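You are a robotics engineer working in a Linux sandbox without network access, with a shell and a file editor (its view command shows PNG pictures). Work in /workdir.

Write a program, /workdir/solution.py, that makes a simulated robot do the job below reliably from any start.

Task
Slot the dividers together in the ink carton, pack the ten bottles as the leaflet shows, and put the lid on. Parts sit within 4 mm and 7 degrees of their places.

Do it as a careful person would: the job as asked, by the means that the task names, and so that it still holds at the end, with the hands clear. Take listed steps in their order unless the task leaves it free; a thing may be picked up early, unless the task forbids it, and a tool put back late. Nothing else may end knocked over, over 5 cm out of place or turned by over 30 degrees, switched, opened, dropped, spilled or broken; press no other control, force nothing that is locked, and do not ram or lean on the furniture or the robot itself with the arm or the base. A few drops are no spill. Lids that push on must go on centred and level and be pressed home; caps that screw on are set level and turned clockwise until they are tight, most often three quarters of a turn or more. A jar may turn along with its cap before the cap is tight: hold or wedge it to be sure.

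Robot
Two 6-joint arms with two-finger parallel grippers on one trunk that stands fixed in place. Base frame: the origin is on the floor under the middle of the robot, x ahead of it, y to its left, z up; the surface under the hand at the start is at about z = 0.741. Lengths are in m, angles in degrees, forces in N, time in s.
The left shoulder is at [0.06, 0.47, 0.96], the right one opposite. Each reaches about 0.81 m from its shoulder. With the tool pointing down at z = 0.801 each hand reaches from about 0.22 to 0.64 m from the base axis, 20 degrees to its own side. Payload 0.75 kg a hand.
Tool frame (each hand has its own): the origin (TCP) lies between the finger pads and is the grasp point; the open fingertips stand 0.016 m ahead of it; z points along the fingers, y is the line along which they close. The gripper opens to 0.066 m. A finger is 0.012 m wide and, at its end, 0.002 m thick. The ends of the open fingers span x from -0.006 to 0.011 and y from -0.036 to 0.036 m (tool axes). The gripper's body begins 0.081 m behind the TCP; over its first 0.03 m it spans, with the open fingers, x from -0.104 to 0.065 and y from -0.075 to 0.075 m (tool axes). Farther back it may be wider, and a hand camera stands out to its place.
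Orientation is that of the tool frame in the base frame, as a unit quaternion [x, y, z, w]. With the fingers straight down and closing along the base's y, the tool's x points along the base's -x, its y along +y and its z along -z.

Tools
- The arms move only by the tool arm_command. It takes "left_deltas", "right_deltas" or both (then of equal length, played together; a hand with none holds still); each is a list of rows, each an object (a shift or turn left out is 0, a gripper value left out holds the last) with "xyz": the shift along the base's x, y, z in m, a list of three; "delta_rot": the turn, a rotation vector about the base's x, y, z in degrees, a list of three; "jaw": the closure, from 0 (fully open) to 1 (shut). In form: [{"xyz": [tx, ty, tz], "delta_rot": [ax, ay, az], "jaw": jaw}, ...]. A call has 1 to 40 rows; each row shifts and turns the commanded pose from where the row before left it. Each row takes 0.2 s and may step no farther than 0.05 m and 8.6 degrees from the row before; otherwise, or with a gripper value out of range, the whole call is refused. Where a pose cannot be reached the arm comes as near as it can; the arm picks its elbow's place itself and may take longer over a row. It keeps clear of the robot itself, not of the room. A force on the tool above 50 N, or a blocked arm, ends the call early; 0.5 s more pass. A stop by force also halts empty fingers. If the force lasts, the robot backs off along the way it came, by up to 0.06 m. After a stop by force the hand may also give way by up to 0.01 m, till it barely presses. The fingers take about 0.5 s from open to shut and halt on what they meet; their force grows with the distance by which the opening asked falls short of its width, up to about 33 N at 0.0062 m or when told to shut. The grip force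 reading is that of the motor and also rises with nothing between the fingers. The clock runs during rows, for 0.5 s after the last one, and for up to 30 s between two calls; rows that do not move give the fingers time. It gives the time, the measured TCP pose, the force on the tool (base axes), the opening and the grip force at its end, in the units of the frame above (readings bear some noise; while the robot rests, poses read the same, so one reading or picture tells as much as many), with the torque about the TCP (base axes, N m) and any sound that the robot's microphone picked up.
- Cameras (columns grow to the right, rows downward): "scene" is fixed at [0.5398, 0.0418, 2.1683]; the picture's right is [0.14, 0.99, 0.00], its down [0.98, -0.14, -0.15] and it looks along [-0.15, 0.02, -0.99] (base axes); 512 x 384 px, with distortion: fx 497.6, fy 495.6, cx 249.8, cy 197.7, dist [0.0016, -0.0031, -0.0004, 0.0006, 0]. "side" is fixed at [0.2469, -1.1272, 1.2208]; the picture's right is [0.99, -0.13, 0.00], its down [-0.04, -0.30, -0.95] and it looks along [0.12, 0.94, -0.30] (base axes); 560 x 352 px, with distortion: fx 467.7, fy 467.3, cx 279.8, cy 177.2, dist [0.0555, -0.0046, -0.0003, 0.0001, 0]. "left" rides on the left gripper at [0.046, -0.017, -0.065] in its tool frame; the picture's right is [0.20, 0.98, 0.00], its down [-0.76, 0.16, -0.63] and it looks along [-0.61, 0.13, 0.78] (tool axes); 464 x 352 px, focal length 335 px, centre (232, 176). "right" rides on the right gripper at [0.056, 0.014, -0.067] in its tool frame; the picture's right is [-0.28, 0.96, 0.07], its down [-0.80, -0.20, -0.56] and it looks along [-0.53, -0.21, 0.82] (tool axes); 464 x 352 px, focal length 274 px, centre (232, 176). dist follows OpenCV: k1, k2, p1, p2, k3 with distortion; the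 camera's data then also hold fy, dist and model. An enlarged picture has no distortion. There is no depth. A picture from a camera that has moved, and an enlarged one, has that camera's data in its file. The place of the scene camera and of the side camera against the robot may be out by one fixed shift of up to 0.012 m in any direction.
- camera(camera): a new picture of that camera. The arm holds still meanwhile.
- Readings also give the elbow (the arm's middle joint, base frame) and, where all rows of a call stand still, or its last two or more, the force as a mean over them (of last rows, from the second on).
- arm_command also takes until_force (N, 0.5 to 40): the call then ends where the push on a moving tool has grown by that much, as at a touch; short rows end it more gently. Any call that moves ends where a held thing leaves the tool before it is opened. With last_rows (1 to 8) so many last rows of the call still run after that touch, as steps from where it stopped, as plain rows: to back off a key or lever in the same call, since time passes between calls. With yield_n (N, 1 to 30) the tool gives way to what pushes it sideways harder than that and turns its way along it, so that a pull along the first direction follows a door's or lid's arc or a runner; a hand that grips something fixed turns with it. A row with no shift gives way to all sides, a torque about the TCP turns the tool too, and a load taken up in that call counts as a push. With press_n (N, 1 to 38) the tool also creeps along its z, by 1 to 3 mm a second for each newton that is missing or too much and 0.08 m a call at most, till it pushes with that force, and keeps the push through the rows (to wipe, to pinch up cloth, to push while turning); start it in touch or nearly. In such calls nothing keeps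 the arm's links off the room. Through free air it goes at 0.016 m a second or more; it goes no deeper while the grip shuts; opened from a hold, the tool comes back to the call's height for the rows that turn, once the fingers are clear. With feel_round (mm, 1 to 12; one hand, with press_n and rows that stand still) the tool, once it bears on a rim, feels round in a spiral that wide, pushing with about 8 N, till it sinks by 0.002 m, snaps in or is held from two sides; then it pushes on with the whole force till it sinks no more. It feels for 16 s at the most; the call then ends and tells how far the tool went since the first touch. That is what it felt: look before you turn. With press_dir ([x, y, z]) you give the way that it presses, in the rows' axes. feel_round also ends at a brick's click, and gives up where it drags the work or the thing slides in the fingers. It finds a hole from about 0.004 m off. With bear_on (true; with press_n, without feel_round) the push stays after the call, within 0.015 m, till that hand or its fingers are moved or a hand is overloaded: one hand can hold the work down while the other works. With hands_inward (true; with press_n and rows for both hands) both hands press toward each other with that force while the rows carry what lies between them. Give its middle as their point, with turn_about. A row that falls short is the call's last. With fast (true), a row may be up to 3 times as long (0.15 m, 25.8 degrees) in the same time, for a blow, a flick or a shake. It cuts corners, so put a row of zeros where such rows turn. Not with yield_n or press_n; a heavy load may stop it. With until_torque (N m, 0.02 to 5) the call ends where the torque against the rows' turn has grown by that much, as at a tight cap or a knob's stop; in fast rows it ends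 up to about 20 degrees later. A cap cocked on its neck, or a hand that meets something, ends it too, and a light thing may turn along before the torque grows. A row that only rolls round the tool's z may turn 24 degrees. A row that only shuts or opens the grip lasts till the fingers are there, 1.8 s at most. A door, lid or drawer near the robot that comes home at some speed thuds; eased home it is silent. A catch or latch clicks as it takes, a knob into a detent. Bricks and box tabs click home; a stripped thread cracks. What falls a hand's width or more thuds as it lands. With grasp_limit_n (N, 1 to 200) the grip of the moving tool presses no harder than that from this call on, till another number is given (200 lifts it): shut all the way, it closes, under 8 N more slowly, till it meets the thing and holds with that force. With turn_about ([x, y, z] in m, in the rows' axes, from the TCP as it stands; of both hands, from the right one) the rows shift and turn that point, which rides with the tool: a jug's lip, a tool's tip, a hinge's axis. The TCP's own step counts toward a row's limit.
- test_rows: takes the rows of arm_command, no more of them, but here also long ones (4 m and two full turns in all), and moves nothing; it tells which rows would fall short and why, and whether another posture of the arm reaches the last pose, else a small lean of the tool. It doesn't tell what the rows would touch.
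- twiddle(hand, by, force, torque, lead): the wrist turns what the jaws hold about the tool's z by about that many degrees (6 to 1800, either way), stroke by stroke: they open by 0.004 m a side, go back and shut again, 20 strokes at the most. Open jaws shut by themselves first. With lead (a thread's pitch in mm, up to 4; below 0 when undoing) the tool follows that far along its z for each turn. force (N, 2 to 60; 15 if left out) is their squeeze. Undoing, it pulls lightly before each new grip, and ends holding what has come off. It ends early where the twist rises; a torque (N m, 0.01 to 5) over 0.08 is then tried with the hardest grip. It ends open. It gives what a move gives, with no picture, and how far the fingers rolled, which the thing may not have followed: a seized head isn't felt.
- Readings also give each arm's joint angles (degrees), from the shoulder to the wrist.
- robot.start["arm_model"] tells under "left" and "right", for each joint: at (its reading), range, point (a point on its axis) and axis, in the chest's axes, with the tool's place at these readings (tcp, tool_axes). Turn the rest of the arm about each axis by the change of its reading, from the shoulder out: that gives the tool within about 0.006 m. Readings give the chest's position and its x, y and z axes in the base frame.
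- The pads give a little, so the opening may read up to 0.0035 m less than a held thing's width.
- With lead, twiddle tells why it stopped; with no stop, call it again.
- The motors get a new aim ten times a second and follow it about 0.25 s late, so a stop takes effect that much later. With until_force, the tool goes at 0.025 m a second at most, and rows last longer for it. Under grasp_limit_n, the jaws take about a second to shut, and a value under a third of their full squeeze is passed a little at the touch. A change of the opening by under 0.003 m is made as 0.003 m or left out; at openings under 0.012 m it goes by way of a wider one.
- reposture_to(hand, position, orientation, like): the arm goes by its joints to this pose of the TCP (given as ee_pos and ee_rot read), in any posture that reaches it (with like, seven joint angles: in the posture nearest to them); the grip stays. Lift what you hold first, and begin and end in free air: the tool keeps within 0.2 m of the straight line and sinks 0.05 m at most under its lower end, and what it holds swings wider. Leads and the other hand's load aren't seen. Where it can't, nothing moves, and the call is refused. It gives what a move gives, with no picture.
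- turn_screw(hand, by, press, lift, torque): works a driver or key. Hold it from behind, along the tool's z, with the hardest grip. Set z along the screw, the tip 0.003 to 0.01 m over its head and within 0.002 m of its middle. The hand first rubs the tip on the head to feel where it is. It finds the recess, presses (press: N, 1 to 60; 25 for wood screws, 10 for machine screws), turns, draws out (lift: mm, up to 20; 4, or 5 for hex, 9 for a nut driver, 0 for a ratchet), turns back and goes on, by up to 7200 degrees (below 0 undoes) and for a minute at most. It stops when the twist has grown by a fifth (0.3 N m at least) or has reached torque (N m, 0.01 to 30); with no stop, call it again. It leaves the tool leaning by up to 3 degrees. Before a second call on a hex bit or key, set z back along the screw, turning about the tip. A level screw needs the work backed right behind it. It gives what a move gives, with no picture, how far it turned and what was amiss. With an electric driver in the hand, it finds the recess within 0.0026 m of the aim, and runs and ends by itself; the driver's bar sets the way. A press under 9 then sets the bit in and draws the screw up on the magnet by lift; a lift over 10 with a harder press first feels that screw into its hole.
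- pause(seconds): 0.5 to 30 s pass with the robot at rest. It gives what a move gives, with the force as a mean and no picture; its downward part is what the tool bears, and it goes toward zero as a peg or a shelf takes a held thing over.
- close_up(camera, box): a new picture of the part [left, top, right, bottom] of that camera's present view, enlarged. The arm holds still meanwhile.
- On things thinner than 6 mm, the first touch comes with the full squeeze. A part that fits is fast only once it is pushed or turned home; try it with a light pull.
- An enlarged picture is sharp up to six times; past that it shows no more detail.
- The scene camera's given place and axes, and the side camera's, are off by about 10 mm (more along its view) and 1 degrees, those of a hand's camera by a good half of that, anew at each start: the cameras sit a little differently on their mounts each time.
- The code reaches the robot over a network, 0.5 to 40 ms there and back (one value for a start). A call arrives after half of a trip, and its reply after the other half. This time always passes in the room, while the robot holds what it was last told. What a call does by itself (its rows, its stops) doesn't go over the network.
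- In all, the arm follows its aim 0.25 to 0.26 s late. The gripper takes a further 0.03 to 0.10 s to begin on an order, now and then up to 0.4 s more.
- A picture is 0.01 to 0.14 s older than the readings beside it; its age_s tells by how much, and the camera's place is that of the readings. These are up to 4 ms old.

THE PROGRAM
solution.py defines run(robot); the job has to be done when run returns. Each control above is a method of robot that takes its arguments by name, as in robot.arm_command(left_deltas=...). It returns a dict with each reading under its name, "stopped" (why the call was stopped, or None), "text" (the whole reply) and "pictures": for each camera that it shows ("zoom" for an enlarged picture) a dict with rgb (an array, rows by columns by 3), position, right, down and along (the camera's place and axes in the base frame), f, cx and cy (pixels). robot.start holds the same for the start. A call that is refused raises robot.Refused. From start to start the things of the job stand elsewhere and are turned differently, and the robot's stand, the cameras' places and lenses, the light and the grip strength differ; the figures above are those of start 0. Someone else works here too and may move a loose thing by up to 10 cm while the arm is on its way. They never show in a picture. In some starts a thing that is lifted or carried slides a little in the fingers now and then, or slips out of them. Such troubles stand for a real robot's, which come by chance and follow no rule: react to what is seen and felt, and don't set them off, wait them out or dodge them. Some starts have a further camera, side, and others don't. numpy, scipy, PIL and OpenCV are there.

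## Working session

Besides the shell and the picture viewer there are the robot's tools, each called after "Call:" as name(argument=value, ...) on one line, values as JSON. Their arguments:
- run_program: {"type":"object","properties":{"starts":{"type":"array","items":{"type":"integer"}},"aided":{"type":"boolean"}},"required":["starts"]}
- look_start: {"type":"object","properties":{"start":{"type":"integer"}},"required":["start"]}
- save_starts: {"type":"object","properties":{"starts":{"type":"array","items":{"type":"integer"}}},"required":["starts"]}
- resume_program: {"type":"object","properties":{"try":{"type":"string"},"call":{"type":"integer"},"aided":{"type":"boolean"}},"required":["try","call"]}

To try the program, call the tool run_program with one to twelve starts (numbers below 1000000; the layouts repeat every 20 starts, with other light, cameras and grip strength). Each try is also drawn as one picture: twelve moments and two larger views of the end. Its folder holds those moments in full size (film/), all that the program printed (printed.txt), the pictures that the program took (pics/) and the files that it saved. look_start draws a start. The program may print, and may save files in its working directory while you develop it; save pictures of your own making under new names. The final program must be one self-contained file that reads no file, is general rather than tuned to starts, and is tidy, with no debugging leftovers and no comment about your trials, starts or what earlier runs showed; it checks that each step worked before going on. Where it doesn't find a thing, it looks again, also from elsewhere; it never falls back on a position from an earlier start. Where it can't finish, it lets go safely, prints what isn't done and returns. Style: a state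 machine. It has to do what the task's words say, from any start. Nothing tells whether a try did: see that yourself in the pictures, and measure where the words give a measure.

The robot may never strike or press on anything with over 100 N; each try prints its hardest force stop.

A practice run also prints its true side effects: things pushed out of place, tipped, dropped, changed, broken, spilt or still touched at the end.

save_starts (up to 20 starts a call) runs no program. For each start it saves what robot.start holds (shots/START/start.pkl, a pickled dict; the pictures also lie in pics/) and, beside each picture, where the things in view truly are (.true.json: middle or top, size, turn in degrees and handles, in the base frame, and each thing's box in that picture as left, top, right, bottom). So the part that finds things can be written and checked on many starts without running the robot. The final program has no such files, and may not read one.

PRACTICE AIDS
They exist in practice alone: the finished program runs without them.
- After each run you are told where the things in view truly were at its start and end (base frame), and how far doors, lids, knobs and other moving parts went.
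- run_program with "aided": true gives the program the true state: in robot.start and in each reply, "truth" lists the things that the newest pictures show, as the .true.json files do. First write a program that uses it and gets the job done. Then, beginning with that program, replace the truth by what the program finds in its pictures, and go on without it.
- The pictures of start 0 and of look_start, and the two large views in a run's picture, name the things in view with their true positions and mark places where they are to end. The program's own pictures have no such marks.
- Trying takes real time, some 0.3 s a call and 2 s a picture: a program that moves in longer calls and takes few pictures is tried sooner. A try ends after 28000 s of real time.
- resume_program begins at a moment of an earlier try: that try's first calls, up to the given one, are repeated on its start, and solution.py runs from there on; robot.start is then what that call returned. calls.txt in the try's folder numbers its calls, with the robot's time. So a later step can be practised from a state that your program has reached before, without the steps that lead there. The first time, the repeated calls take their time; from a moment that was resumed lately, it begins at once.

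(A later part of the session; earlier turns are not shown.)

View /workdir/v/sc0.png

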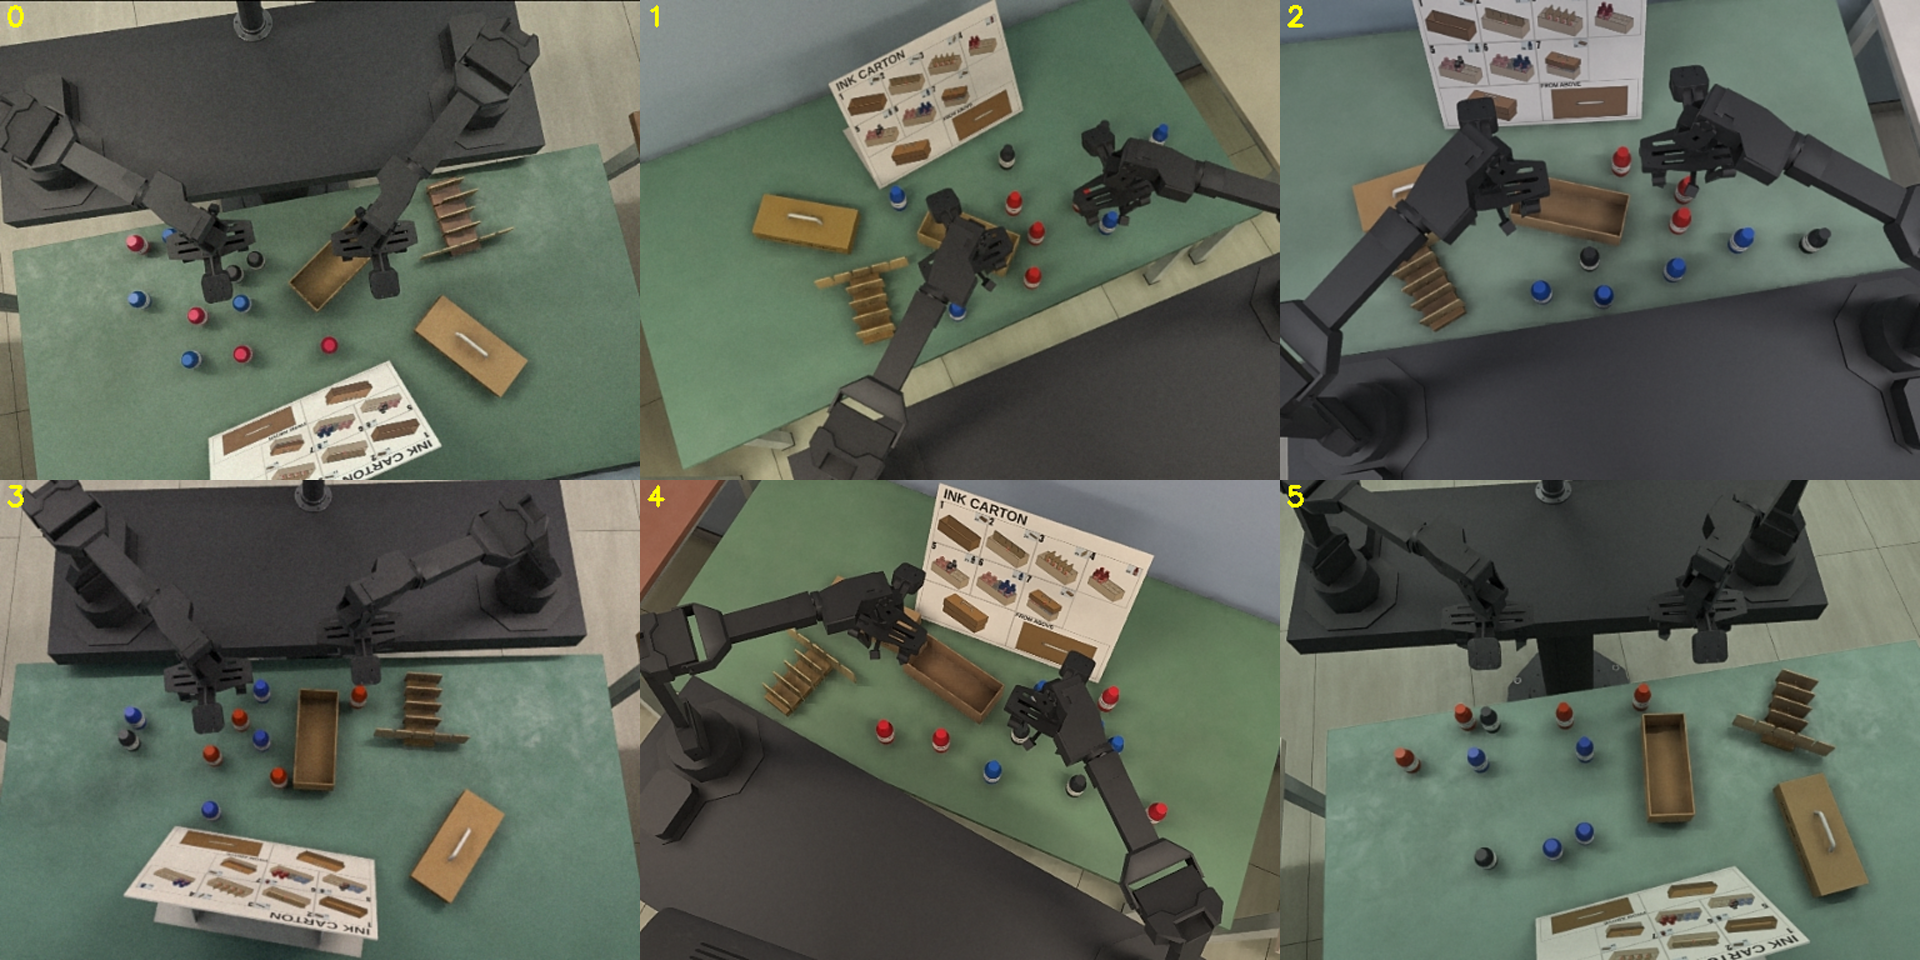

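View /workdir/v/sc6.png

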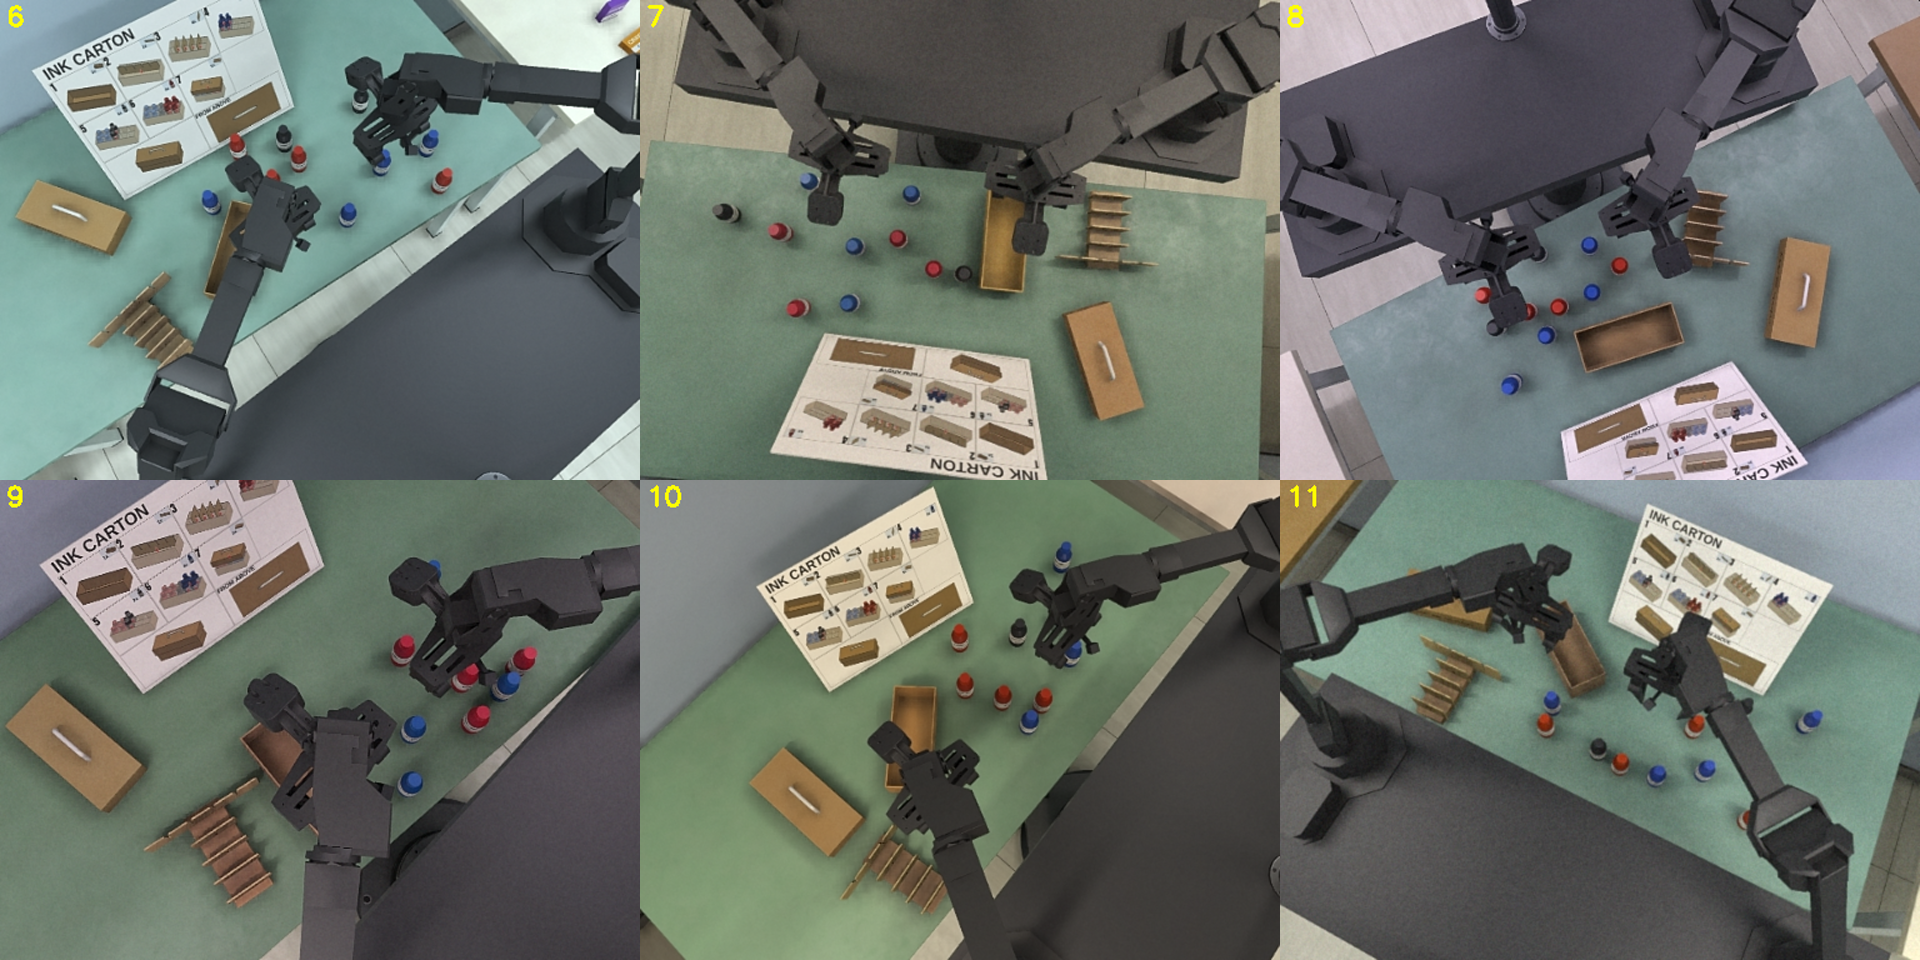

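View /workdir/v/sc12.png

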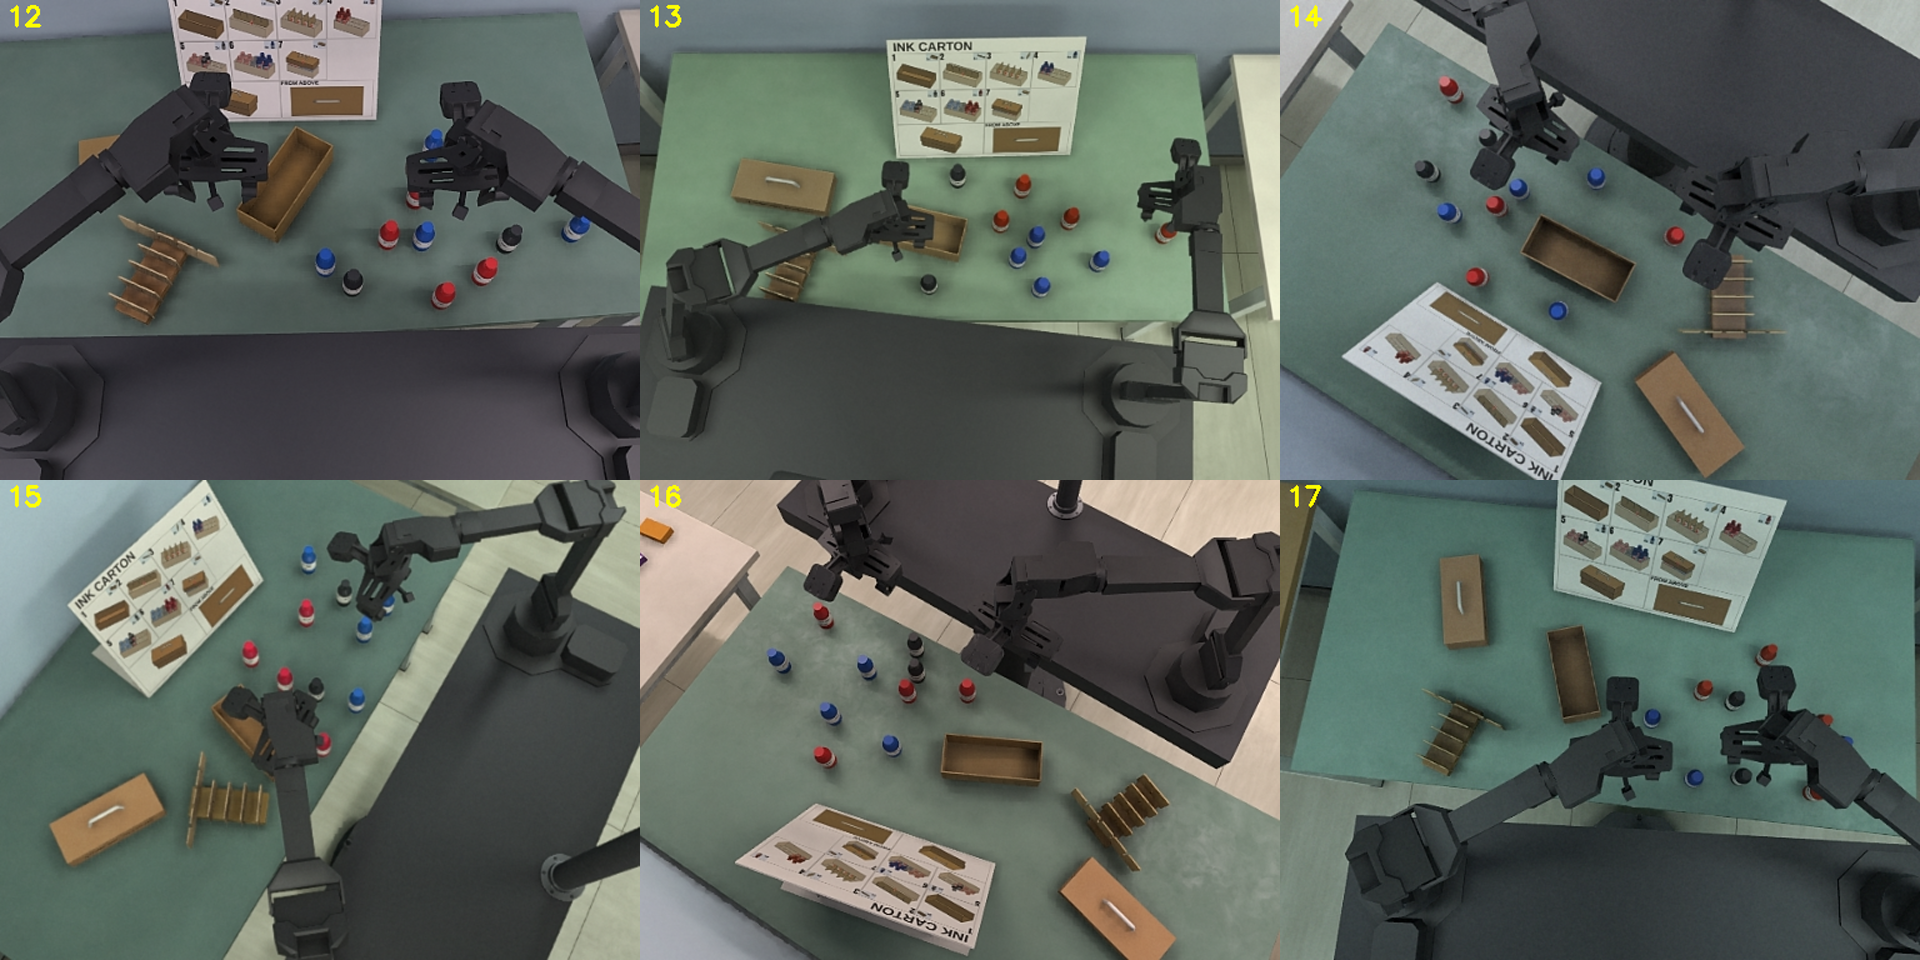

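```bash
cd /workdir && python3 -c "
import json,pickle,numpy as np
for i in range(20):
    d=json.load(open(f'shots/{i}/pics/000_scene.true.json'))['things']
    s=pickle.load(open(f'shots/{i}/start.pkl','rb'))
    print(i,list(s['pictures']),s['pictures']['scene']['position'],s['pictures']['scene']['f'],len(d),set(t['name'] for t in d)-{'ink bottle','ink carton','long divider','short divider'})
    for t in d[:3]: print('   ',t['name'],t['centre'],t['size'],t['yaw'],t['foot_top_z'])
    b=[t for t in d if t['name']=='ink bottle']
    print('    b',b[0]['size'],' '.join('%.2f,%.2f'%tuple(t['centre'][:2]) for t in b))
"
```

```text
0 ['scene', 'right', 'left', 'side'] [0.5398 0.0418 2.1683] 497.6 16 set()
    ink carton [0.364, 0.111, 0.773] [0.221, 0.091, 0.063] 127.0 [0.741, 0.804]
    long divider [0.363, 0.404, 0.778] [0.214, 0.003, 0.057] 99.0 [0.749, 0.806]
    short divider [0.223, 0.381, 0.778] [0.083, 0.003, 0.057] 99.0 [0.749, 0.806]
    b [0.038, 0.038, 0.085] 0.54,0.07 0.26,-0.33 0.33,-0.07 0.42,-0.11 0.53,-0.24 0.44,-0.21 0.53,-0.12 0.35,-0.12 0.25,-0.25 0.38,-0.34
1 ['scene', 'right', 'left', 'side'] [0.0171 0.297  2.1348] 518.7 16 set()
    ink carton [0.481, 0.105, 0.76] [0.212, 0.087, 0.061] 44.0 [0.73, 0.791]
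    long divider [0.495, 0.354, 0.765] [0.205, 0.003, 0.055] -97.0 [0.738, 0.793]
    short divider [0.359, 0.369, 0.765] [0.08, 0.003, 0.055] 83.0 [0.738, 0.793]
    b [0.036, 0.036, 0.082] 0.43,-0.04 0.47,-0.17 0.64,-0.06 0.34,0.19 0.55,-0.41 0.34,0.01 0.52,-0.02 0.61,-0.29 0.63,0.22 0.39,-0.20
2 ['scene', 'right', 'left', 'side'] [0.0442 0.0875 1.8156] 431.3 16 set()
    ink carton [0.409, 0.069, 0.774] [0.224, 0.092, 0.064] -111.0 [0.742, 0.806]
    long divider [0.37, 0.396, 0.779] [0.216, 0.003, 0.058] 113.0 [0.75, 0.808]
    short divider [0.238, 0.34, 0.779] [0.084, 0.003, 0.058] 112.0 [0.75, 0.808]
    b [0.038, 0.038, 0.086] 0.41,-0.17 0.47,-0.30 0.27,-0.40 0.25,-0.12 0.25,0.15 0.35,-0.15 0.49,-0.05 0.30,0.05 0.29,-0.26 0.22,0.03
3 ['scene', 'right', 'left', 'side'] [ 0.7531 -0.0627  2.1295] 513.5 16 set()
    ink carton [0.377, -0.018, 0.764] [0.217, 0.089, 0.062] -6.0 [0.733, 0.795]
    long divider [0.379, 0.218, 0.769] [0.21, 0.003, 0.056] 83.0 [0.741, 0.797]
    short divider [0.241, 0.236, 0.769] [0.082, 0.003, 0.056] 83.0 [0.741, 0.797]
    b [0.037, 0.037, 0.083] 0.26,-0.14 0.38,-0.14 0.36,-0.43 0.28,0.08 0.41,-0.25 0.53,-0.25 0.31,-0.42 0.25,-0.31 0.33,-0.19 0.46,-0.10
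4 ['scene', 'right', 'left', 'side'] [-0.0512 -0.1376  2.1266] 534.4 16 set()
    ink carton [0.466, 0.138, 0.761] [0.212, 0.087, 0.061] 83.0 [0.73, 0.791]
    long divider [0.372, 0.425, 0.765] [0.205, 0.003, 0.055] -98.0 [0.738, 0.793]
    short divider [0.237, 0.447, 0.765] [0.08, 0.003, 0.055] -99.0 [0.738, 0.793]
    b [0.036, 0.036, 0.081] 0.28,0.20 0.59,-0.18 0.42,-0.05 0.49,-0.24 0.51,-0.19 0.33,0.09 0.40,-0.37 0.38,-0.20 0.32,-0.04 0.53,-0.05
5 ['scene', 'right', 'left', 'side'] [0.8414 0.0107 1.8512] 428.4 16 set()
    ink carton [0.508, 0.197, 0.763] [0.22, 0.09, 0.063] -3.0 [0.731, 0.794]
    long divider [0.458, 0.456, 0.768] [0.213, 0.003, 0.057] 64.0 [0.739, 0.796]
    short divider [0.331, 0.517, 0.768] [0.083, 0.003, 0.057] -116.0 [0.739, 0.796]
    b [0.037, 0.037, 0.084] 0.46,-0.20 0.63,0.01 0.67,-0.18 0.45,-0.35 0.34,0.16 0.66,-0.05 0.46,0.03 0.37,-0.17 0.38,-0.01 0.36,-0.23
6 ['scene', 'right', 'left', 'side'] [0.1177 0.1623 1.8232] 406.4 16 set()
    ink carton [0.437, 0.095, 0.766] [0.208, 0.085, 0.059] 130.0 [0.737, 0.796]
    long divider [0.47, 0.339, 0.771] [0.201, 0.003, 0.054] 100.0 [0.744, 0.798]
    short divider [0.338, 0.315, 0.771] [0.078, 0.003, 0.054] 100.0 [0.744, 0.798]
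    b [0.035, 0.035, 0.08] 0.39,-0.40 0.57,0.08 0.60,-0.14 0.30,-0.36 0.64,-0.04 0.36,-0.14 0.42,-0.28 0.57,-0.34 0.54,-0.14 0.53,-0.06
7 ['scene', 'right', 'left', 'side'] [0.5005 0.009  1.8838] 408.5 16 set()
    ink carton [0.384, 0.141, 0.779] [0.218, 0.089, 0.062] -176.0 [0.748, 0.81]
    long divider [0.392, 0.364, 0.784] [0.21, 0.003, 0.056] 95.0 [0.756, 0.812]
    short divider [0.253, 0.353, 0.784] [0.082, 0.003, 0.056] -85.0 [0.756, 0.812]
    b [0.037, 0.037, 0.084] 0.60,-0.27 0.47,0.00 0.47,0.07 0.32,-0.07 0.45,-0.17 0.42,-0.09 0.45,-0.34 0.43,-0.46 0.33,-0.29 0.57,-0.16
8 ['scene', 'right', 'left', 'side'] [ 0.4527 -0.0244  1.8245] 372.7 16 set()
    ink carton [0.546, 0.006, 0.768] [0.222, 0.091, 0.063] -94.0 [0.736, 0.8]
    long divider [0.44, 0.219, 0.773] [0.214, 0.003, 0.057] 60.0 [0.744, 0.801]
    short divider [0.316, 0.289, 0.773] [0.084, 0.003, 0.057] -120.0 [0.744, 0.802]
    b [0.038, 0.038, 0.085] 0.55,-0.27 0.43,-0.04 0.30,-0.12 0.35,-0.26 0.39,0.04 0.48,-0.16 0.33,-0.00 0.42,-0.26 0.42,-0.18 0.43,-0.11
9 ['scene', 'right', 'left', 'side'] [0.269  0.2297 1.7788] 493.0 16 set()
    ink carton [0.401, 0.13, 0.767] [0.213, 0.087, 0.061] -6.0 [0.736, 0.797]
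    long divider [0.467, 0.289, 0.772] [0.206, 0.003, 0.055] 78.0 [0.744, 0.799]
    short divider [0.333, 0.316, 0.772] [0.08, 0.003, 0.055] 79.0 [0.744, 0.799]
    b [0.036, 0.036, 0.082] 0.32,-0.18 0.27,-0.27 0.55,0.08 0.32,-0.05 0.49,-0.28 0.26,-0.14 0.43,-0.14 0.41,0.02 0.26,-0.22 0.26,0.02
10 ['scene', 'right', 'left', 'side'] [0.2182 0.3714 1.8145] 411.4 16 set()
    ink carton [0.504, 0.229, 0.762] [0.215, 0.088, 0.061] 127.0 [0.732, 0.793]
    long divider [0.406, 0.444, 0.767] [0.208, 0.003, 0.056] 95.0 [0.739, 0.795]
    short divider [0.268, 0.431, 0.767] [0.081, 0.003, 0.056] 95.0 [0.739, 0.795]
    b [0.036, 0.036, 0.083] 0.34,0.05 0.36,-0.14 0.41,-0.26 0.58,-0.01 0.41,0.04 0.52,-0.32 0.44,-0.21 0.48,-0.10 0.49,0.07 0.34,-0.01
11 ['scene', 'right', 'left', 'side'] [-0.0254 -0.0715  1.874 ] 427.3 16 set()
    ink carton [0.485, 0.207, 0.768] [0.209, 0.086, 0.06] 53.0 [0.738, 0.798]
    long divider [0.349, 0.41, 0.772] [0.202, 0.003, 0.054] 91.0 [0.745, 0.799]
    short divider [0.215, 0.408, 0.772] [0.079, 0.003, 0.054] 91.0 [0.745, 0.799]
    b [0.035, 0.035, 0.08] 0.56,-0.35 0.35,0.18 0.53,-0.21 0.29,-0.02 0.30,-0.31 0.36,-0.18 0.30,-0.10 0.30,0.04 0.44,-0.13 0.29,0.16
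12 ['scene', 'right', 'left', 'side'] [-0.0344  0.0119  1.8121] 479.5 16 set()
    ink carton [0.49, 0.08, 0.765] [0.213, 0.087, 0.061] -32.0 [0.734, 0.795]
    long divider [0.371, 0.301, 0.77] [0.206, 0.003, 0.055] 65.0 [0.742, 0.797]
    short divider [0.247, 0.359, 0.77] [0.08, 0.003, 0.055] 65.0 [0.742, 0.797]
    b [0.036, 0.036, 0.082] 0.30,-0.29 0.46,-0.17 0.28,-0.04 0.32,0.01 0.38,-0.48 0.26,-0.21 0.38,-0.11 0.36,-0.34 0.57,-0.21 0.37,-0.18
13 ['scene', 'right', 'left', 'side'] [-0.0621 -0.0962  2.2315] 503.4 16 set()
    ink carton [0.392, 0.036, 0.78] [0.223, 0.092, 0.064] -97.0 [0.748, 0.812]
    long divider [0.337, 0.302, 0.785] [0.215, 0.003, 0.058] 78.0 [0.756, 0.814]
    short divider [0.197, 0.332, 0.785] [0.084, 0.003, 0.058] 78.0 [0.756, 0.814]
    b [0.038, 0.038, 0.086] 0.35,-0.21 0.37,-0.40 0.54,-0.04 0.44,-0.16 0.46,-0.32 0.29,-0.27 0.41,-0.25 0.26,-0.01 0.46,-0.56 0.53,-0.20
14 ['scene', 'right', 'left', 'side'] [0.4826 0.0917 1.8382] 425.1 16 set()
    ink carton [0.446, 0.028, 0.768] [0.212, 0.087, 0.061] -85.0 [0.738, 0.798]
    long divider [0.403, 0.359, 0.773] [0.205, 0.003, 0.055] 123.0 [0.745, 0.8]
    short divider [0.288, 0.285, 0.773] [0.08, 0.003, 0.055] 123.0 [0.745, 0.8]
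    b [0.036, 0.036, 0.081] 0.45,-0.17 0.30,-0.39 0.46,-0.33 0.39,-0.15 0.29,-0.03 0.59,-0.12 0.30,0.17 0.34,-0.26 0.51,-0.24 0.55,0.05
15 ['scene', 'right', 'left', 'side'] [0.1372 0.4101 2.1124] 523.9 16 set()
    ink carton [0.479, 0.028, 0.761] [0.209, 0.086, 0.06] 163.0 [0.731, 0.79]
    long divider [0.507, 0.223, 0.765] [0.202, 0.003, 0.054] 115.0 [0.738, 0.792]
    short divider [0.385, 0.165, 0.765] [0.079, 0.003, 0.054] 116.0 [0.738, 0.792]
    b [0.035, 0.035, 0.08] 0.33,-0.15 0.40,-0.32 0.42,-0.13 0.54,-0.29 0.34,-0.02 0.61,-0.42 0.39,-0.41 0.49,-0.38 0.49,-0.11 0.59,-0.13
16 ['scene', 'right', 'left', 'side'] [0.6679 0.3237 1.8475] 406.3 16 set()
    ink carton [0.42, 0.185, 0.76] [0.21, 0.086, 0.06] -62.0 [0.73, 0.79]
    long divider [0.419, 0.459, 0.765] [0.203, 0.003, 0.054] 69.0 [0.738, 0.792]
    short divider [0.293, 0.509, 0.765] [0.079, 0.003, 0.054] 69.0 [0.738, 0.792]
    b [0.036, 0.036, 0.081] 0.34,-0.35 0.39,-0.06 0.28,-0.11 0.39,-0.17 0.51,-0.02 0.61,-0.12 0.31,0.05 0.34,-0.07 0.53,-0.17 0.49,-0.36
17 ['scene', 'right', 'left', 'side'] [0.187  0.0917 1.9095] 405.2 16 set()
    ink carton [0.517, 0.184, 0.771] [0.209, 0.086, 0.06] 14.0 [0.742, 0.801]
    long divider [0.422, 0.425, 0.776] [0.201, 0.003, 0.054] 67.0 [0.749, 0.803]
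    short divider [0.298, 0.477, 0.776] [0.079, 0.003, 0.054] 67.0 [0.749, 0.803]
    b [0.035, 0.035, 0.08] 0.43,-0.37 0.49,-0.11 0.47,-0.18 0.42,0.00 0.34,-0.03 0.28,-0.36 0.58,-0.25 0.30,-0.20 0.29,-0.09 0.38,-0.41
18 ['scene', 'right', 'left', 'side'] [0.1621 0.3705 1.7741] 356.5 16 set()
    ink carton [0.462, 0.215, 0.778] [0.219, 0.09, 0.063] -73.0 [0.747, 0.809]
    long divider [0.441, 0.466, 0.783] [0.212, 0.003, 0.057] 121.0 [0.755, 0.811]
    short divider [0.322, 0.391, 0.783] [0.083, 0.003, 0.057] 122.0 [0.755, 0.811]
    b [0.037, 0.037, 0.084] 0.33,-0.09 0.30,0.23 0.58,-0.04 0.31,0.11 0.43,-0.34 0.46,-0.12 0.55,0.06 0.54,0.23 0.37,-0.20 0.33,0.03
19 ['scene', 'right', 'left', 'side'] [9.0000e-04 4.2240e-01 2.1529e+00] 534.4 16 set()
    ink carton [0.547, 0.117, 0.766] [0.214, 0.088, 0.061] 8.0 [0.735, 0.797]
    long divider [0.512, 0.364, 0.771] [0.207, 0.003, 0.055] 77.0 [0.743, 0.798]
    short divider [0.377, 0.394, 0.771] [0.081, 0.003, 0.055] 77.0 [0.743, 0.798]
    b [0.036, 0.036, 0.082] 0.56,-0.08 0.64,-0.07 0.39,0.00 0.36,-0.38 0.57,-0.24 0.41,-0.23 0.63,-0.36 0.42,-0.11 0.52,-0.14 0.50,-0.23
```

```bash
cd /workdir && cat > solution.py <<'E'
import numpy as np, pickle, time
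def run(robot):
    print(robot.start.keys())
    print(robot.start.get('truth'))
    out=[]
    for cam,box in [('side',[335,85,510,235]),('side',[200,130,293,189]),('side',[220,155,313,214]),('side',[200,210,320,295]),('scene',[330,135,420,215]),('scene',[335,230,430,325]),('left',[280,85,440,275]),('right',[160,100,320,245])]:
        t=time.time()
        r=robot.close_up(camera=cam,box=box)
        print(r['text'],time.time()-t)
        print({k:{a:(b.shape if a=='rgb' else b) for a,b in v.items()} for k,v in r['pictures'].items()})
    r=robot.arm_command(left_deltas=[{'xyz':[0,0.02,0]}]*5)
    print(r['text'],r.keys(),list(r['pictures']))
    print(r.get('truth'))
    r=robot.test_rows(left_deltas=[{'xyz':[0.5,0.02,0]}])
    print(r)
E
```

```text
(no output)
```

Call:
run_program(starts=[0], aided=true)

```text
start 0: the program ran to its end; ended at 2 s after 10 calls; force stops 0; side effects: none; picture: runs/002_start0/film.png
truly, at the start (base frame, m): ink carton middle [0.364, 0.111, 0.773], turned 127.0 degrees; long divider middle [0.363, 0.404, 0.778], turned 99.0 degrees; short divider middle [0.223, 0.381, 0.778], turned 99.0 degrees; short divider middle [0.254, 0.407, 0.778], turned 100.0 degrees; short divider middle [0.293, 0.392, 0.778], turned 99.0 degrees; short divider middle [0.328, 0.398, 0.778], turned 99.0 degrees; ink bottle middle [0.543, 0.066, 0.784], turned -74.0 degrees; ink bottle middle [0.256, -0.331, 0.784], turned 19.0 degrees; ink bottle middle [0.332, -0.07, 0.784], turned -104.0 degrees; ink bottle middle [0.424, -0.113, 0.784], turned -79.0 degrees; ink bottle middle [0.53, -0.238, 0.784], turned 69.0 degrees; ink bottle middle [0.437, -0.214, 0.784], turned -76.0 degrees; ink bottle middle [0.534, -0.125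, 0.784], turned -100.0 degrees; ink bottle middle [0.355, -0.122, 0.784], turned -165.0 degrees; ink bottle middle [0.252, -0.251, 0.784], turned -95.0 degrees; ink bottle middle [0.382, -0.339, 0.784], turned -117.0 degrees
truly, at the end (base frame, m): ink carton middle [0.364, 0.111, 0.773], turned 127.0 degrees; long divider middle [0.363, 0.404, 0.778], turned 99.0 degrees; short divider middle [0.223, 0.381, 0.778], turned 99.0 degrees; short divider middle [0.254, 0.407, 0.778], turned 100.0 degrees; short divider middle [0.293, 0.392, 0.778], turned 99.0 degrees; short divider middle [0.328, 0.398, 0.778], turned 99.0 degrees; ink bottle middle [0.543, 0.066, 0.784], turned -74.0 degrees; ink bottle middle [0.256, -0.331, 0.784], turned 19.0 degrees; ink bottle middle [0.332, -0.07, 0.784], turned -104.0 degrees; ink bottle middle [0.424, -0.113, 0.784], turned -79.0 degrees; ink bottle middle [0.53, -0.238, 0.784], turned 69.0 degrees; ink bottle middle [0.437, -0.214, 0.784], turned -76.0 degrees; ink bottle middle [0.534, -0.125, 0.784], turned -100.0 degrees; ink bottle middle [0.355, -0.122, 0.784], turned -165.0 degrees; ink bottle middle [0.252, -0.251, 0.784], turned -95.0 degrees; ink bottle middle [0.382, -0.339, 0.784], turned -117.0 degrees
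 from here)', 'left hand would fall short': 'row 1 (row 1: the arm is stretched; short by 0.29 m and 0.0 degrees; no clear posture reaches the last pose from here)', 'truth': [{'name': 'ink carton', 'centre': [0.364, 0.111, 0.773], 'size': [0.221, 0.091, 0.063], 'yaw': 127.0, 'tilt': 0, 'foot_top_z': [0.741, 0.804]}, {'name': 'long divider', 'centre': [0.363, 0.404, 0.778], 'size': [0.214, 0.003, 0.057], 'yaw': 99.0, 'tilt': 0, 'foot_top_z': [0.749, 0.806]}, {'name': 'short divider', 'centre': [0.223, 0.381, 0.778], 'size': [0.083, 0.003, 0.057], 'yaw': 99.0, 'tilt': 0, 'foot_top_z': [0.749, 0.806]}, {'name': 'short divider', 'centre': [0.254, 0.407, 0.778], 'size': [0.083, 0.003, 0.057], 'yaw': 100.0, 'tilt': 0, 'foot_top_z': [0.749, 0.806]}, {'name': 'short divider', 'centre': [0.293, 0.392, 0.778], 'size': [0.083, 0.003, 0.057], 'yaw': 99.0, 'tilt': 0, 'foot_top_z': [0.749, 0.806]}, {'name': 'short divider', 'centre': [0.328, 0.398, 0.778], 'size': [0.083, 0.003, 0.057], 'yaw': 99.0, 'tilt': 0, 'foot_top_z': [0.749, 0.806]}, {'name': 'ink bottle', 'centre': [0.543, 0.066, 0.784], 'size': [0.038, 0.038, 0.085], 'yaw': -74.0, 'tilt': 0, 'foot_top_z': [0.741, 0.826]}, {'name': 'ink bottle', 'centre': [0.256, -0.331, 0.784], 'size': [0.038, 0.038, 0.085], 'yaw': 19.0, 'tilt': 0, 'foot_top_z': [0.741, 0.826]}, {'name': 'ink bottle', 'centre': [0.332, -0.07, 0.784], 'size': [0.038, 0.038, 0.085], 'yaw': -104.0, 'tilt': 0, 'foot_top_z': [0.741, 0.826]}, {'name': 'ink bottle', 'centre': [0.424, -0.113, 0.784], 'size': [0.038, 0.038, 0.085], 'yaw': -79.0, 'tilt': 0, 'foot_top_z': [0.741, 0.826]}, {'name': 'ink bottle', 'centre': [0.53, -0.238, 0.784], 'size': [0.038, 0.038, 0.085], 'yaw': 69.0, 'tilt': 0, 'foot_top_z': [0.741, 0.826]}, {'name': 'ink bottle', 'centre': [0.437,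 -0.214, 0.784], 'size': [0.038, 0.038, 0.085], 'yaw': -76.0, 'tilt': 0, 'foot_top_z': [0.741, 0.826]}, {'name': 'ink bottle', 'centre': [0.534, -0.125, 0.784], 'size': [0.038, 0.038, 0.085], 'yaw': -100.0, 'tilt': 0, 'foot_top_z': [0.741, 0.826]}, {'name': 'ink bottle', 'centre': [0.355, -0.122, 0.784], 'size': [0.038, 0.038, 0.085], 'yaw': -165.0, 'tilt': 0, 'foot_top_z': [0.741, 0.826]}, {'name': 'ink bottle', 'centre': [0.252, -0.251, 0.784], 'size': [0.038, 0.038, 0.085], 'yaw': -95.0, 'tilt': 0, 'foot_top_z': [0.741, 0.826]}, {'name': 'ink bottle', 'centre': [0.382, -0.339, 0.784], 'size': [0.038, 0.038, 0.085], 'yaw': -117.0, 'tilt': 0, 'foot_top_z': [0.741, 0.826]}], 'pictures': {}}
```

```bash
cd /workdir; ls -R runs | head -60; cat runs/002_start0/calls.txt; grep -v "ink carton" runs/002_start0/printed.txt | cut -c1-600 | tail -50; cat runs/002_start0/pics/001*.json
```

```text
runs:
002_start0

runs/002_start0:
calls.txt
film
film.png
pics
printed.txt
solution.py

runs/002_start0/film:
00_0s.png
01_0s.png
02_0s.png
03_0s.png
04_0s.png
05_0s.png
06_2s.png
07_2s.png
08_2s.png
09_2s.png
10_2s.png
11_2s.png

runs/002_start0/pics:
000_left.json
000_left.png
000_right.json
000_right.png
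000_scene.json
000_scene.png
000_side.json
000_side.png
001_zoom.json
001_zoom.png
002_zoom.json
002_zoom.png
003_zoom.json
003_zoom.png
004_zoom.json
004_zoom.png
005_zoom.json
005_zoom.png
006_zoom.json
006_zoom.png
007_zoom.json
007_zoom.png
008_zoom.json
008_zoom.png
1 0.1 s close_up
2 0.1 s close_up
3 0.1 s close_up
4 0.1 s close_up
5 0.2 s close_up
6 0.2 s close_up
7 0.3 s close_up
8 0.3 s close_up
9 1.8 s arm_command
10 1.9 s test_rows
dict_keys(['stopped', 'text', 'time', 'left_ee_pos', 'left_ee_rot', 'left_force', 'left_torque', 'left_finger_gap', 'left_grasp_force', 'left_joint angles', 'left_elbow', 'right_ee_pos', 'right_ee_rot', 'right_force', 'right_torque', 'right_finger_gap', 'right_grasp_force', 'right_joint angles', 'right_elbow', 'chest position', 'chest axes', 'truth', 'pictures', 'arm_model'])
2.34 times; it has an f, cx and cy of its own 0.42923998832702637
{'zoom': {'position': array([ 0.2469, -1.1272,  1.2208]), 'right': array([ 0.9916, -0.1291,  0.    ]), 'down': array([-0.0391, -0.3004, -0.953 ]), 'along': array([ 0.123 ,  0.945 , -0.3029]), 'f': 1093.0, 'cx': -50.0, 'cy': 214.8, 'age_s': 0.049, 'rgb': (350, 560, 3)}}
5.93 times; it has an f, cx and cy of its own 0.29097747802734375
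{'zoom': {'position': array([ 0.2469, -1.1272,  1.2208]), 'right': array([ 0.9916, -0.1291,  0.    ]), 'down': array([-0.0391, -0.3004, -0.953 ]), 'along': array([ 0.123 ,  0.945 , -0.3029]), 'f': 2771.4, 'cx': 476.9, 'cy': 279.8, 'age_s': 0.022, 'rgb': (350, 560, 3)}}
5.93 times; it has an f, cx and cy of its own 0.28064680099487305
{'zoom': {'position': array([ 0.2469, -1.1272,  1.2208]), 'right': array([ 0.9916, -0.1291,  0.    ]), 'down': array([-0.0391, -0.3004, -0.953 ]), 'along': array([ 0.123 ,  0.945 , -0.3029]), 'f': 2771.4, 'cx': 358.6, 'cy': 131.5, 'age_s': 0.019, 'rgb': (350, 560, 3)}}
4.13 times; it has an f, cx and cy of its own 0.29996514320373535
{'zoom': {'position': array([ 0.2469, -1.1272,  1.2208]), 'right': array([ 0.9916, -0.1291,  0.    ]), 'down': array([-0.0391, -0.3004, -0.953 ]), 'along': array([ 0.123 ,  0.945 , -0.3029]), 'f': 1931.8, 'cx': 361.5, 'cy': -135.4, 'age_s': 0.049, 'rgb': (350, 560, 3)}}
4.78 times; it has an f, cx and cy of its own 0.2914249897003174
{'zoom': {'position': array([0.5398, 0.0418, 2.1683]), 'right': array([0.1386, 0.9904, 0.    ]), 'down': array([ 0.9785, -0.1369, -0.1545]), 'along': array([-0.153 ,  0.0214, -0.988 ]), 'f': 2378.8, 'cx': -342.2, 'cy': 300.6, 'age_s': 0.024, 'rgb': (384, 512, 3)}}
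4.03 times; it has an f, cx and cy of its own 0.26365137100219727
{'zoom': {'position': array([0.5398, 0.0418, 2.1683]), 'right': array([0.1386, 0.9904, 0.    ]), 'down': array([ 0.9785, -0.1369, -0.1545]), 'along': array([-0.153 ,  0.0214, -0.988 ]), 'f': 2004.0, 'cx': -278.2, 'cy': -130.7, 'age_s': 0.021, 'rgb': (384, 512, 3)}}
1.85 times; it has an f, cx and cy of its own 0.21708941459655762
{'zoom': {'position': array([0.3344, 0.1586, 1.0527]), 'right': array([-0.2003,  0.9796,  0.0163]), 'down': array([0.7709, 0.1472, 0.6196]), 'along': array([ 0.6046,  0.1367, -0.7847]), 'f': 620.5, 'cx': 34.2, 'cy': 168.6, 'age_s': 0.041, 'rgb': (352, 464, 3)}}
2.43 times; it has an f, cx and cy of its own 0.20739173889160156
{'zoom': {'position': array([ 0.2781, -0.1022,  1.0846]), 'right': array([ 0.2787,  0.9571, -0.0801]), 'down': array([ 0.8077, -0.1885,  0.5586]), 'along': array([ 0.5196, -0.2203, -0.8255]), 'f': 665.9, 'cx': 212.6, 'cy': 184.5, 'age_s': 0.04, 'rgb': (352, 464, 3)}}
time: 1.8
left_ee_pos: [0.379, 0.2754, 0.9837]
left_ee_rot: [0.001, 1.0, 0.008, -0.012]
left_force: [10.7, -5.5, 2.7]
left_torque: [0.11, 0.26, 0.03]
left_finger_gap: 0.066
left_grasp_force: 0.0
left_joint angles: [31.4, 5.5, 0.0, 97.9, 0.0, 78.4, 31.2]
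left_elbow: [0.135, 0.4239, 1.253]
right_ee_pos: [0.3337, -0.1173, 1.0172]
right_ee_rot: [-0.001, 1.0, -0.006, -0.004]
right_force: [-0.8, 0.3, -1.2]
right_torque: [0.14, -0.21, 0.05]
right_finger_gap: 0.066
right_grasp_force: 0.0
right_joint angles: [52.2, 18.1, 0.0, 73.8, 0.0, 89.1, 52.1]
right_elbow: [0.152, -0.3521, 1.227]
left joints allow a turn about the tool's z of: [200.0, -140.0]
chest position: [-0.0001, 0.0002, 0.9599]
chest axes: [[1.0, 0.0, 0.0], [0.0, 1.0, 0.0], [0.0, 0.0, 1.0]] dict_keys(['stopped', 'text', 'time', 'left_ee_pos', 'left_ee_rot', 'left_force', 'left_torque', 'left_finger_gap', 'left_grasp_force', 'left_joint angles', 'left_elbow', 'right_ee_pos', 'right_ee_rot', 'right_force', 'right_torque', 'right_finger_gap', 'right_grasp_force', 'right_joint angles', 'right_elbow', "left joints allow a turn about the tool's z of", 'chest position', 'chest axes', 'truth', 'pictures']) []
{"position": [0.2469, -1.1272, 1.2208], "right": [0.9916, -0.1291, 0.0], "down": [-0.0391, -0.3004, -0.953], "along": [0.123, 0.945, -0.3029], "f": 1093.0, "cx": -50.0, "cy": 214.8, "age_s": 0.049}
```

View /workdir/runs/002_start0/film.png

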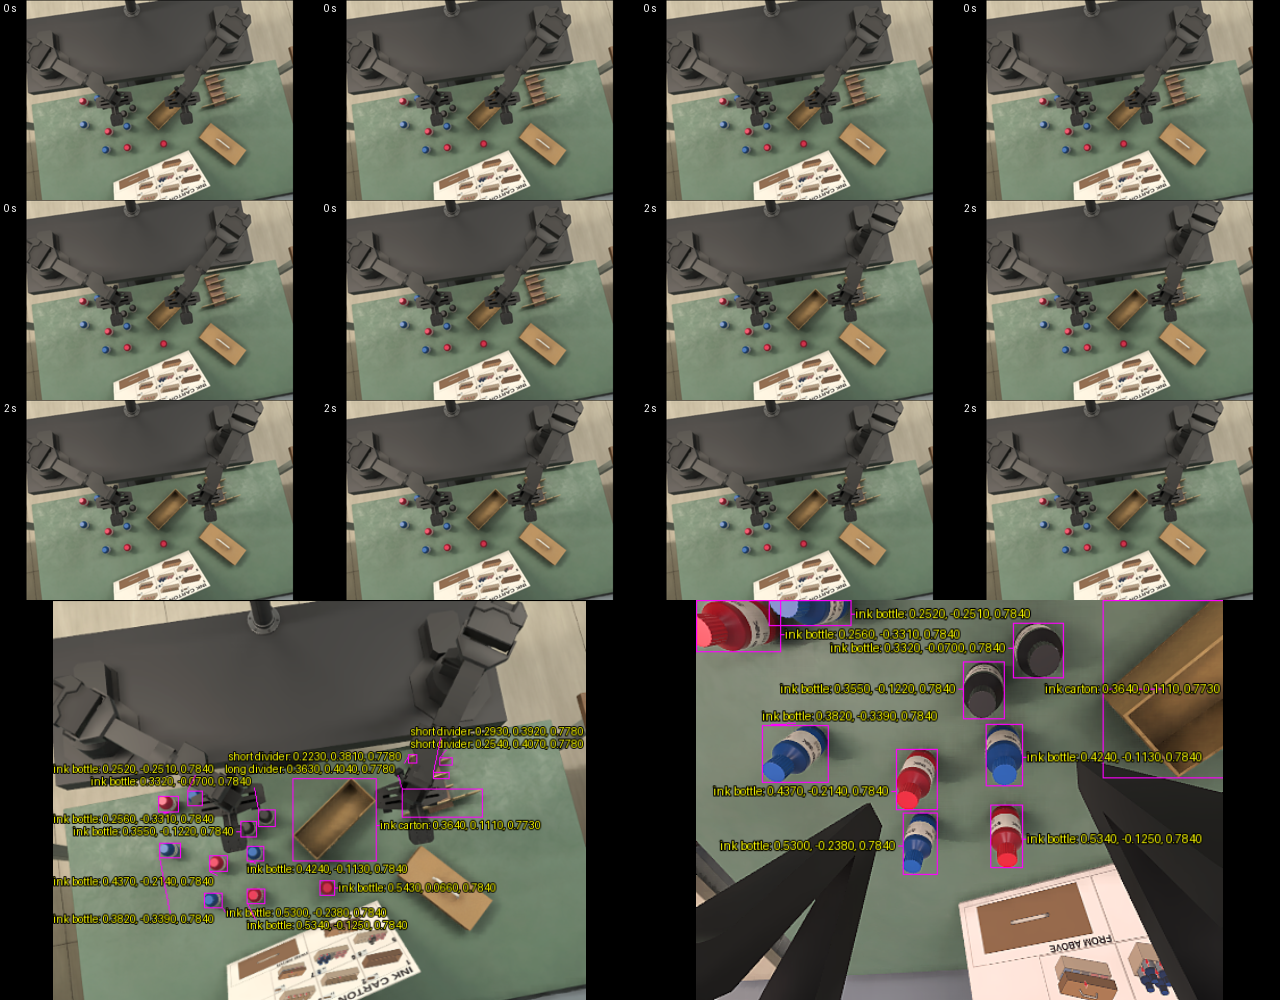

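```bash
cd /workdir && cat > mont.py <<'E'
import sys,cv2,numpy as np,os
def mont(files,out,cols=3,w=640,h=480):
    ims=[]
    for f in files:
        im=cv2.imread(f) if isinstance(f,str) else f
        s=min(w/im.shape[1],h/im.shape[0])
        im=cv2.resize(im,None,fx=s,fy=s,interpolation=cv2.INTER_CUBIC if s>1 else cv2.INTER_AREA)
        c=np.zeros((h,w,3),np.uint8); c[:im.shape[0],:im.shape[1]]=im[:h,:w]
        if isinstance(f,str): cv2.putText(c,os.path.basename(f)[:-4],(4,16),0,0.5,(0,255,255),1)
        ims.append(c)
    while len(ims)%cols: ims.append(ims[0]*0)
    cv2.imwrite(out,np.vstack([np.hstack(ims[i:i+cols]) for i in range(0,len(ims),cols)]))
if __name__=='__main__':
    cols=int(sys.argv[1]); w=int(sys.argv[2])
    mont(sys.argv[3:],'v/m.png',cols,w,int(w*0.76))
E
python3 mont.py 3 640 runs/002_start0/pics/00[1-8]_zoom.png
```

```text
(no output)
```

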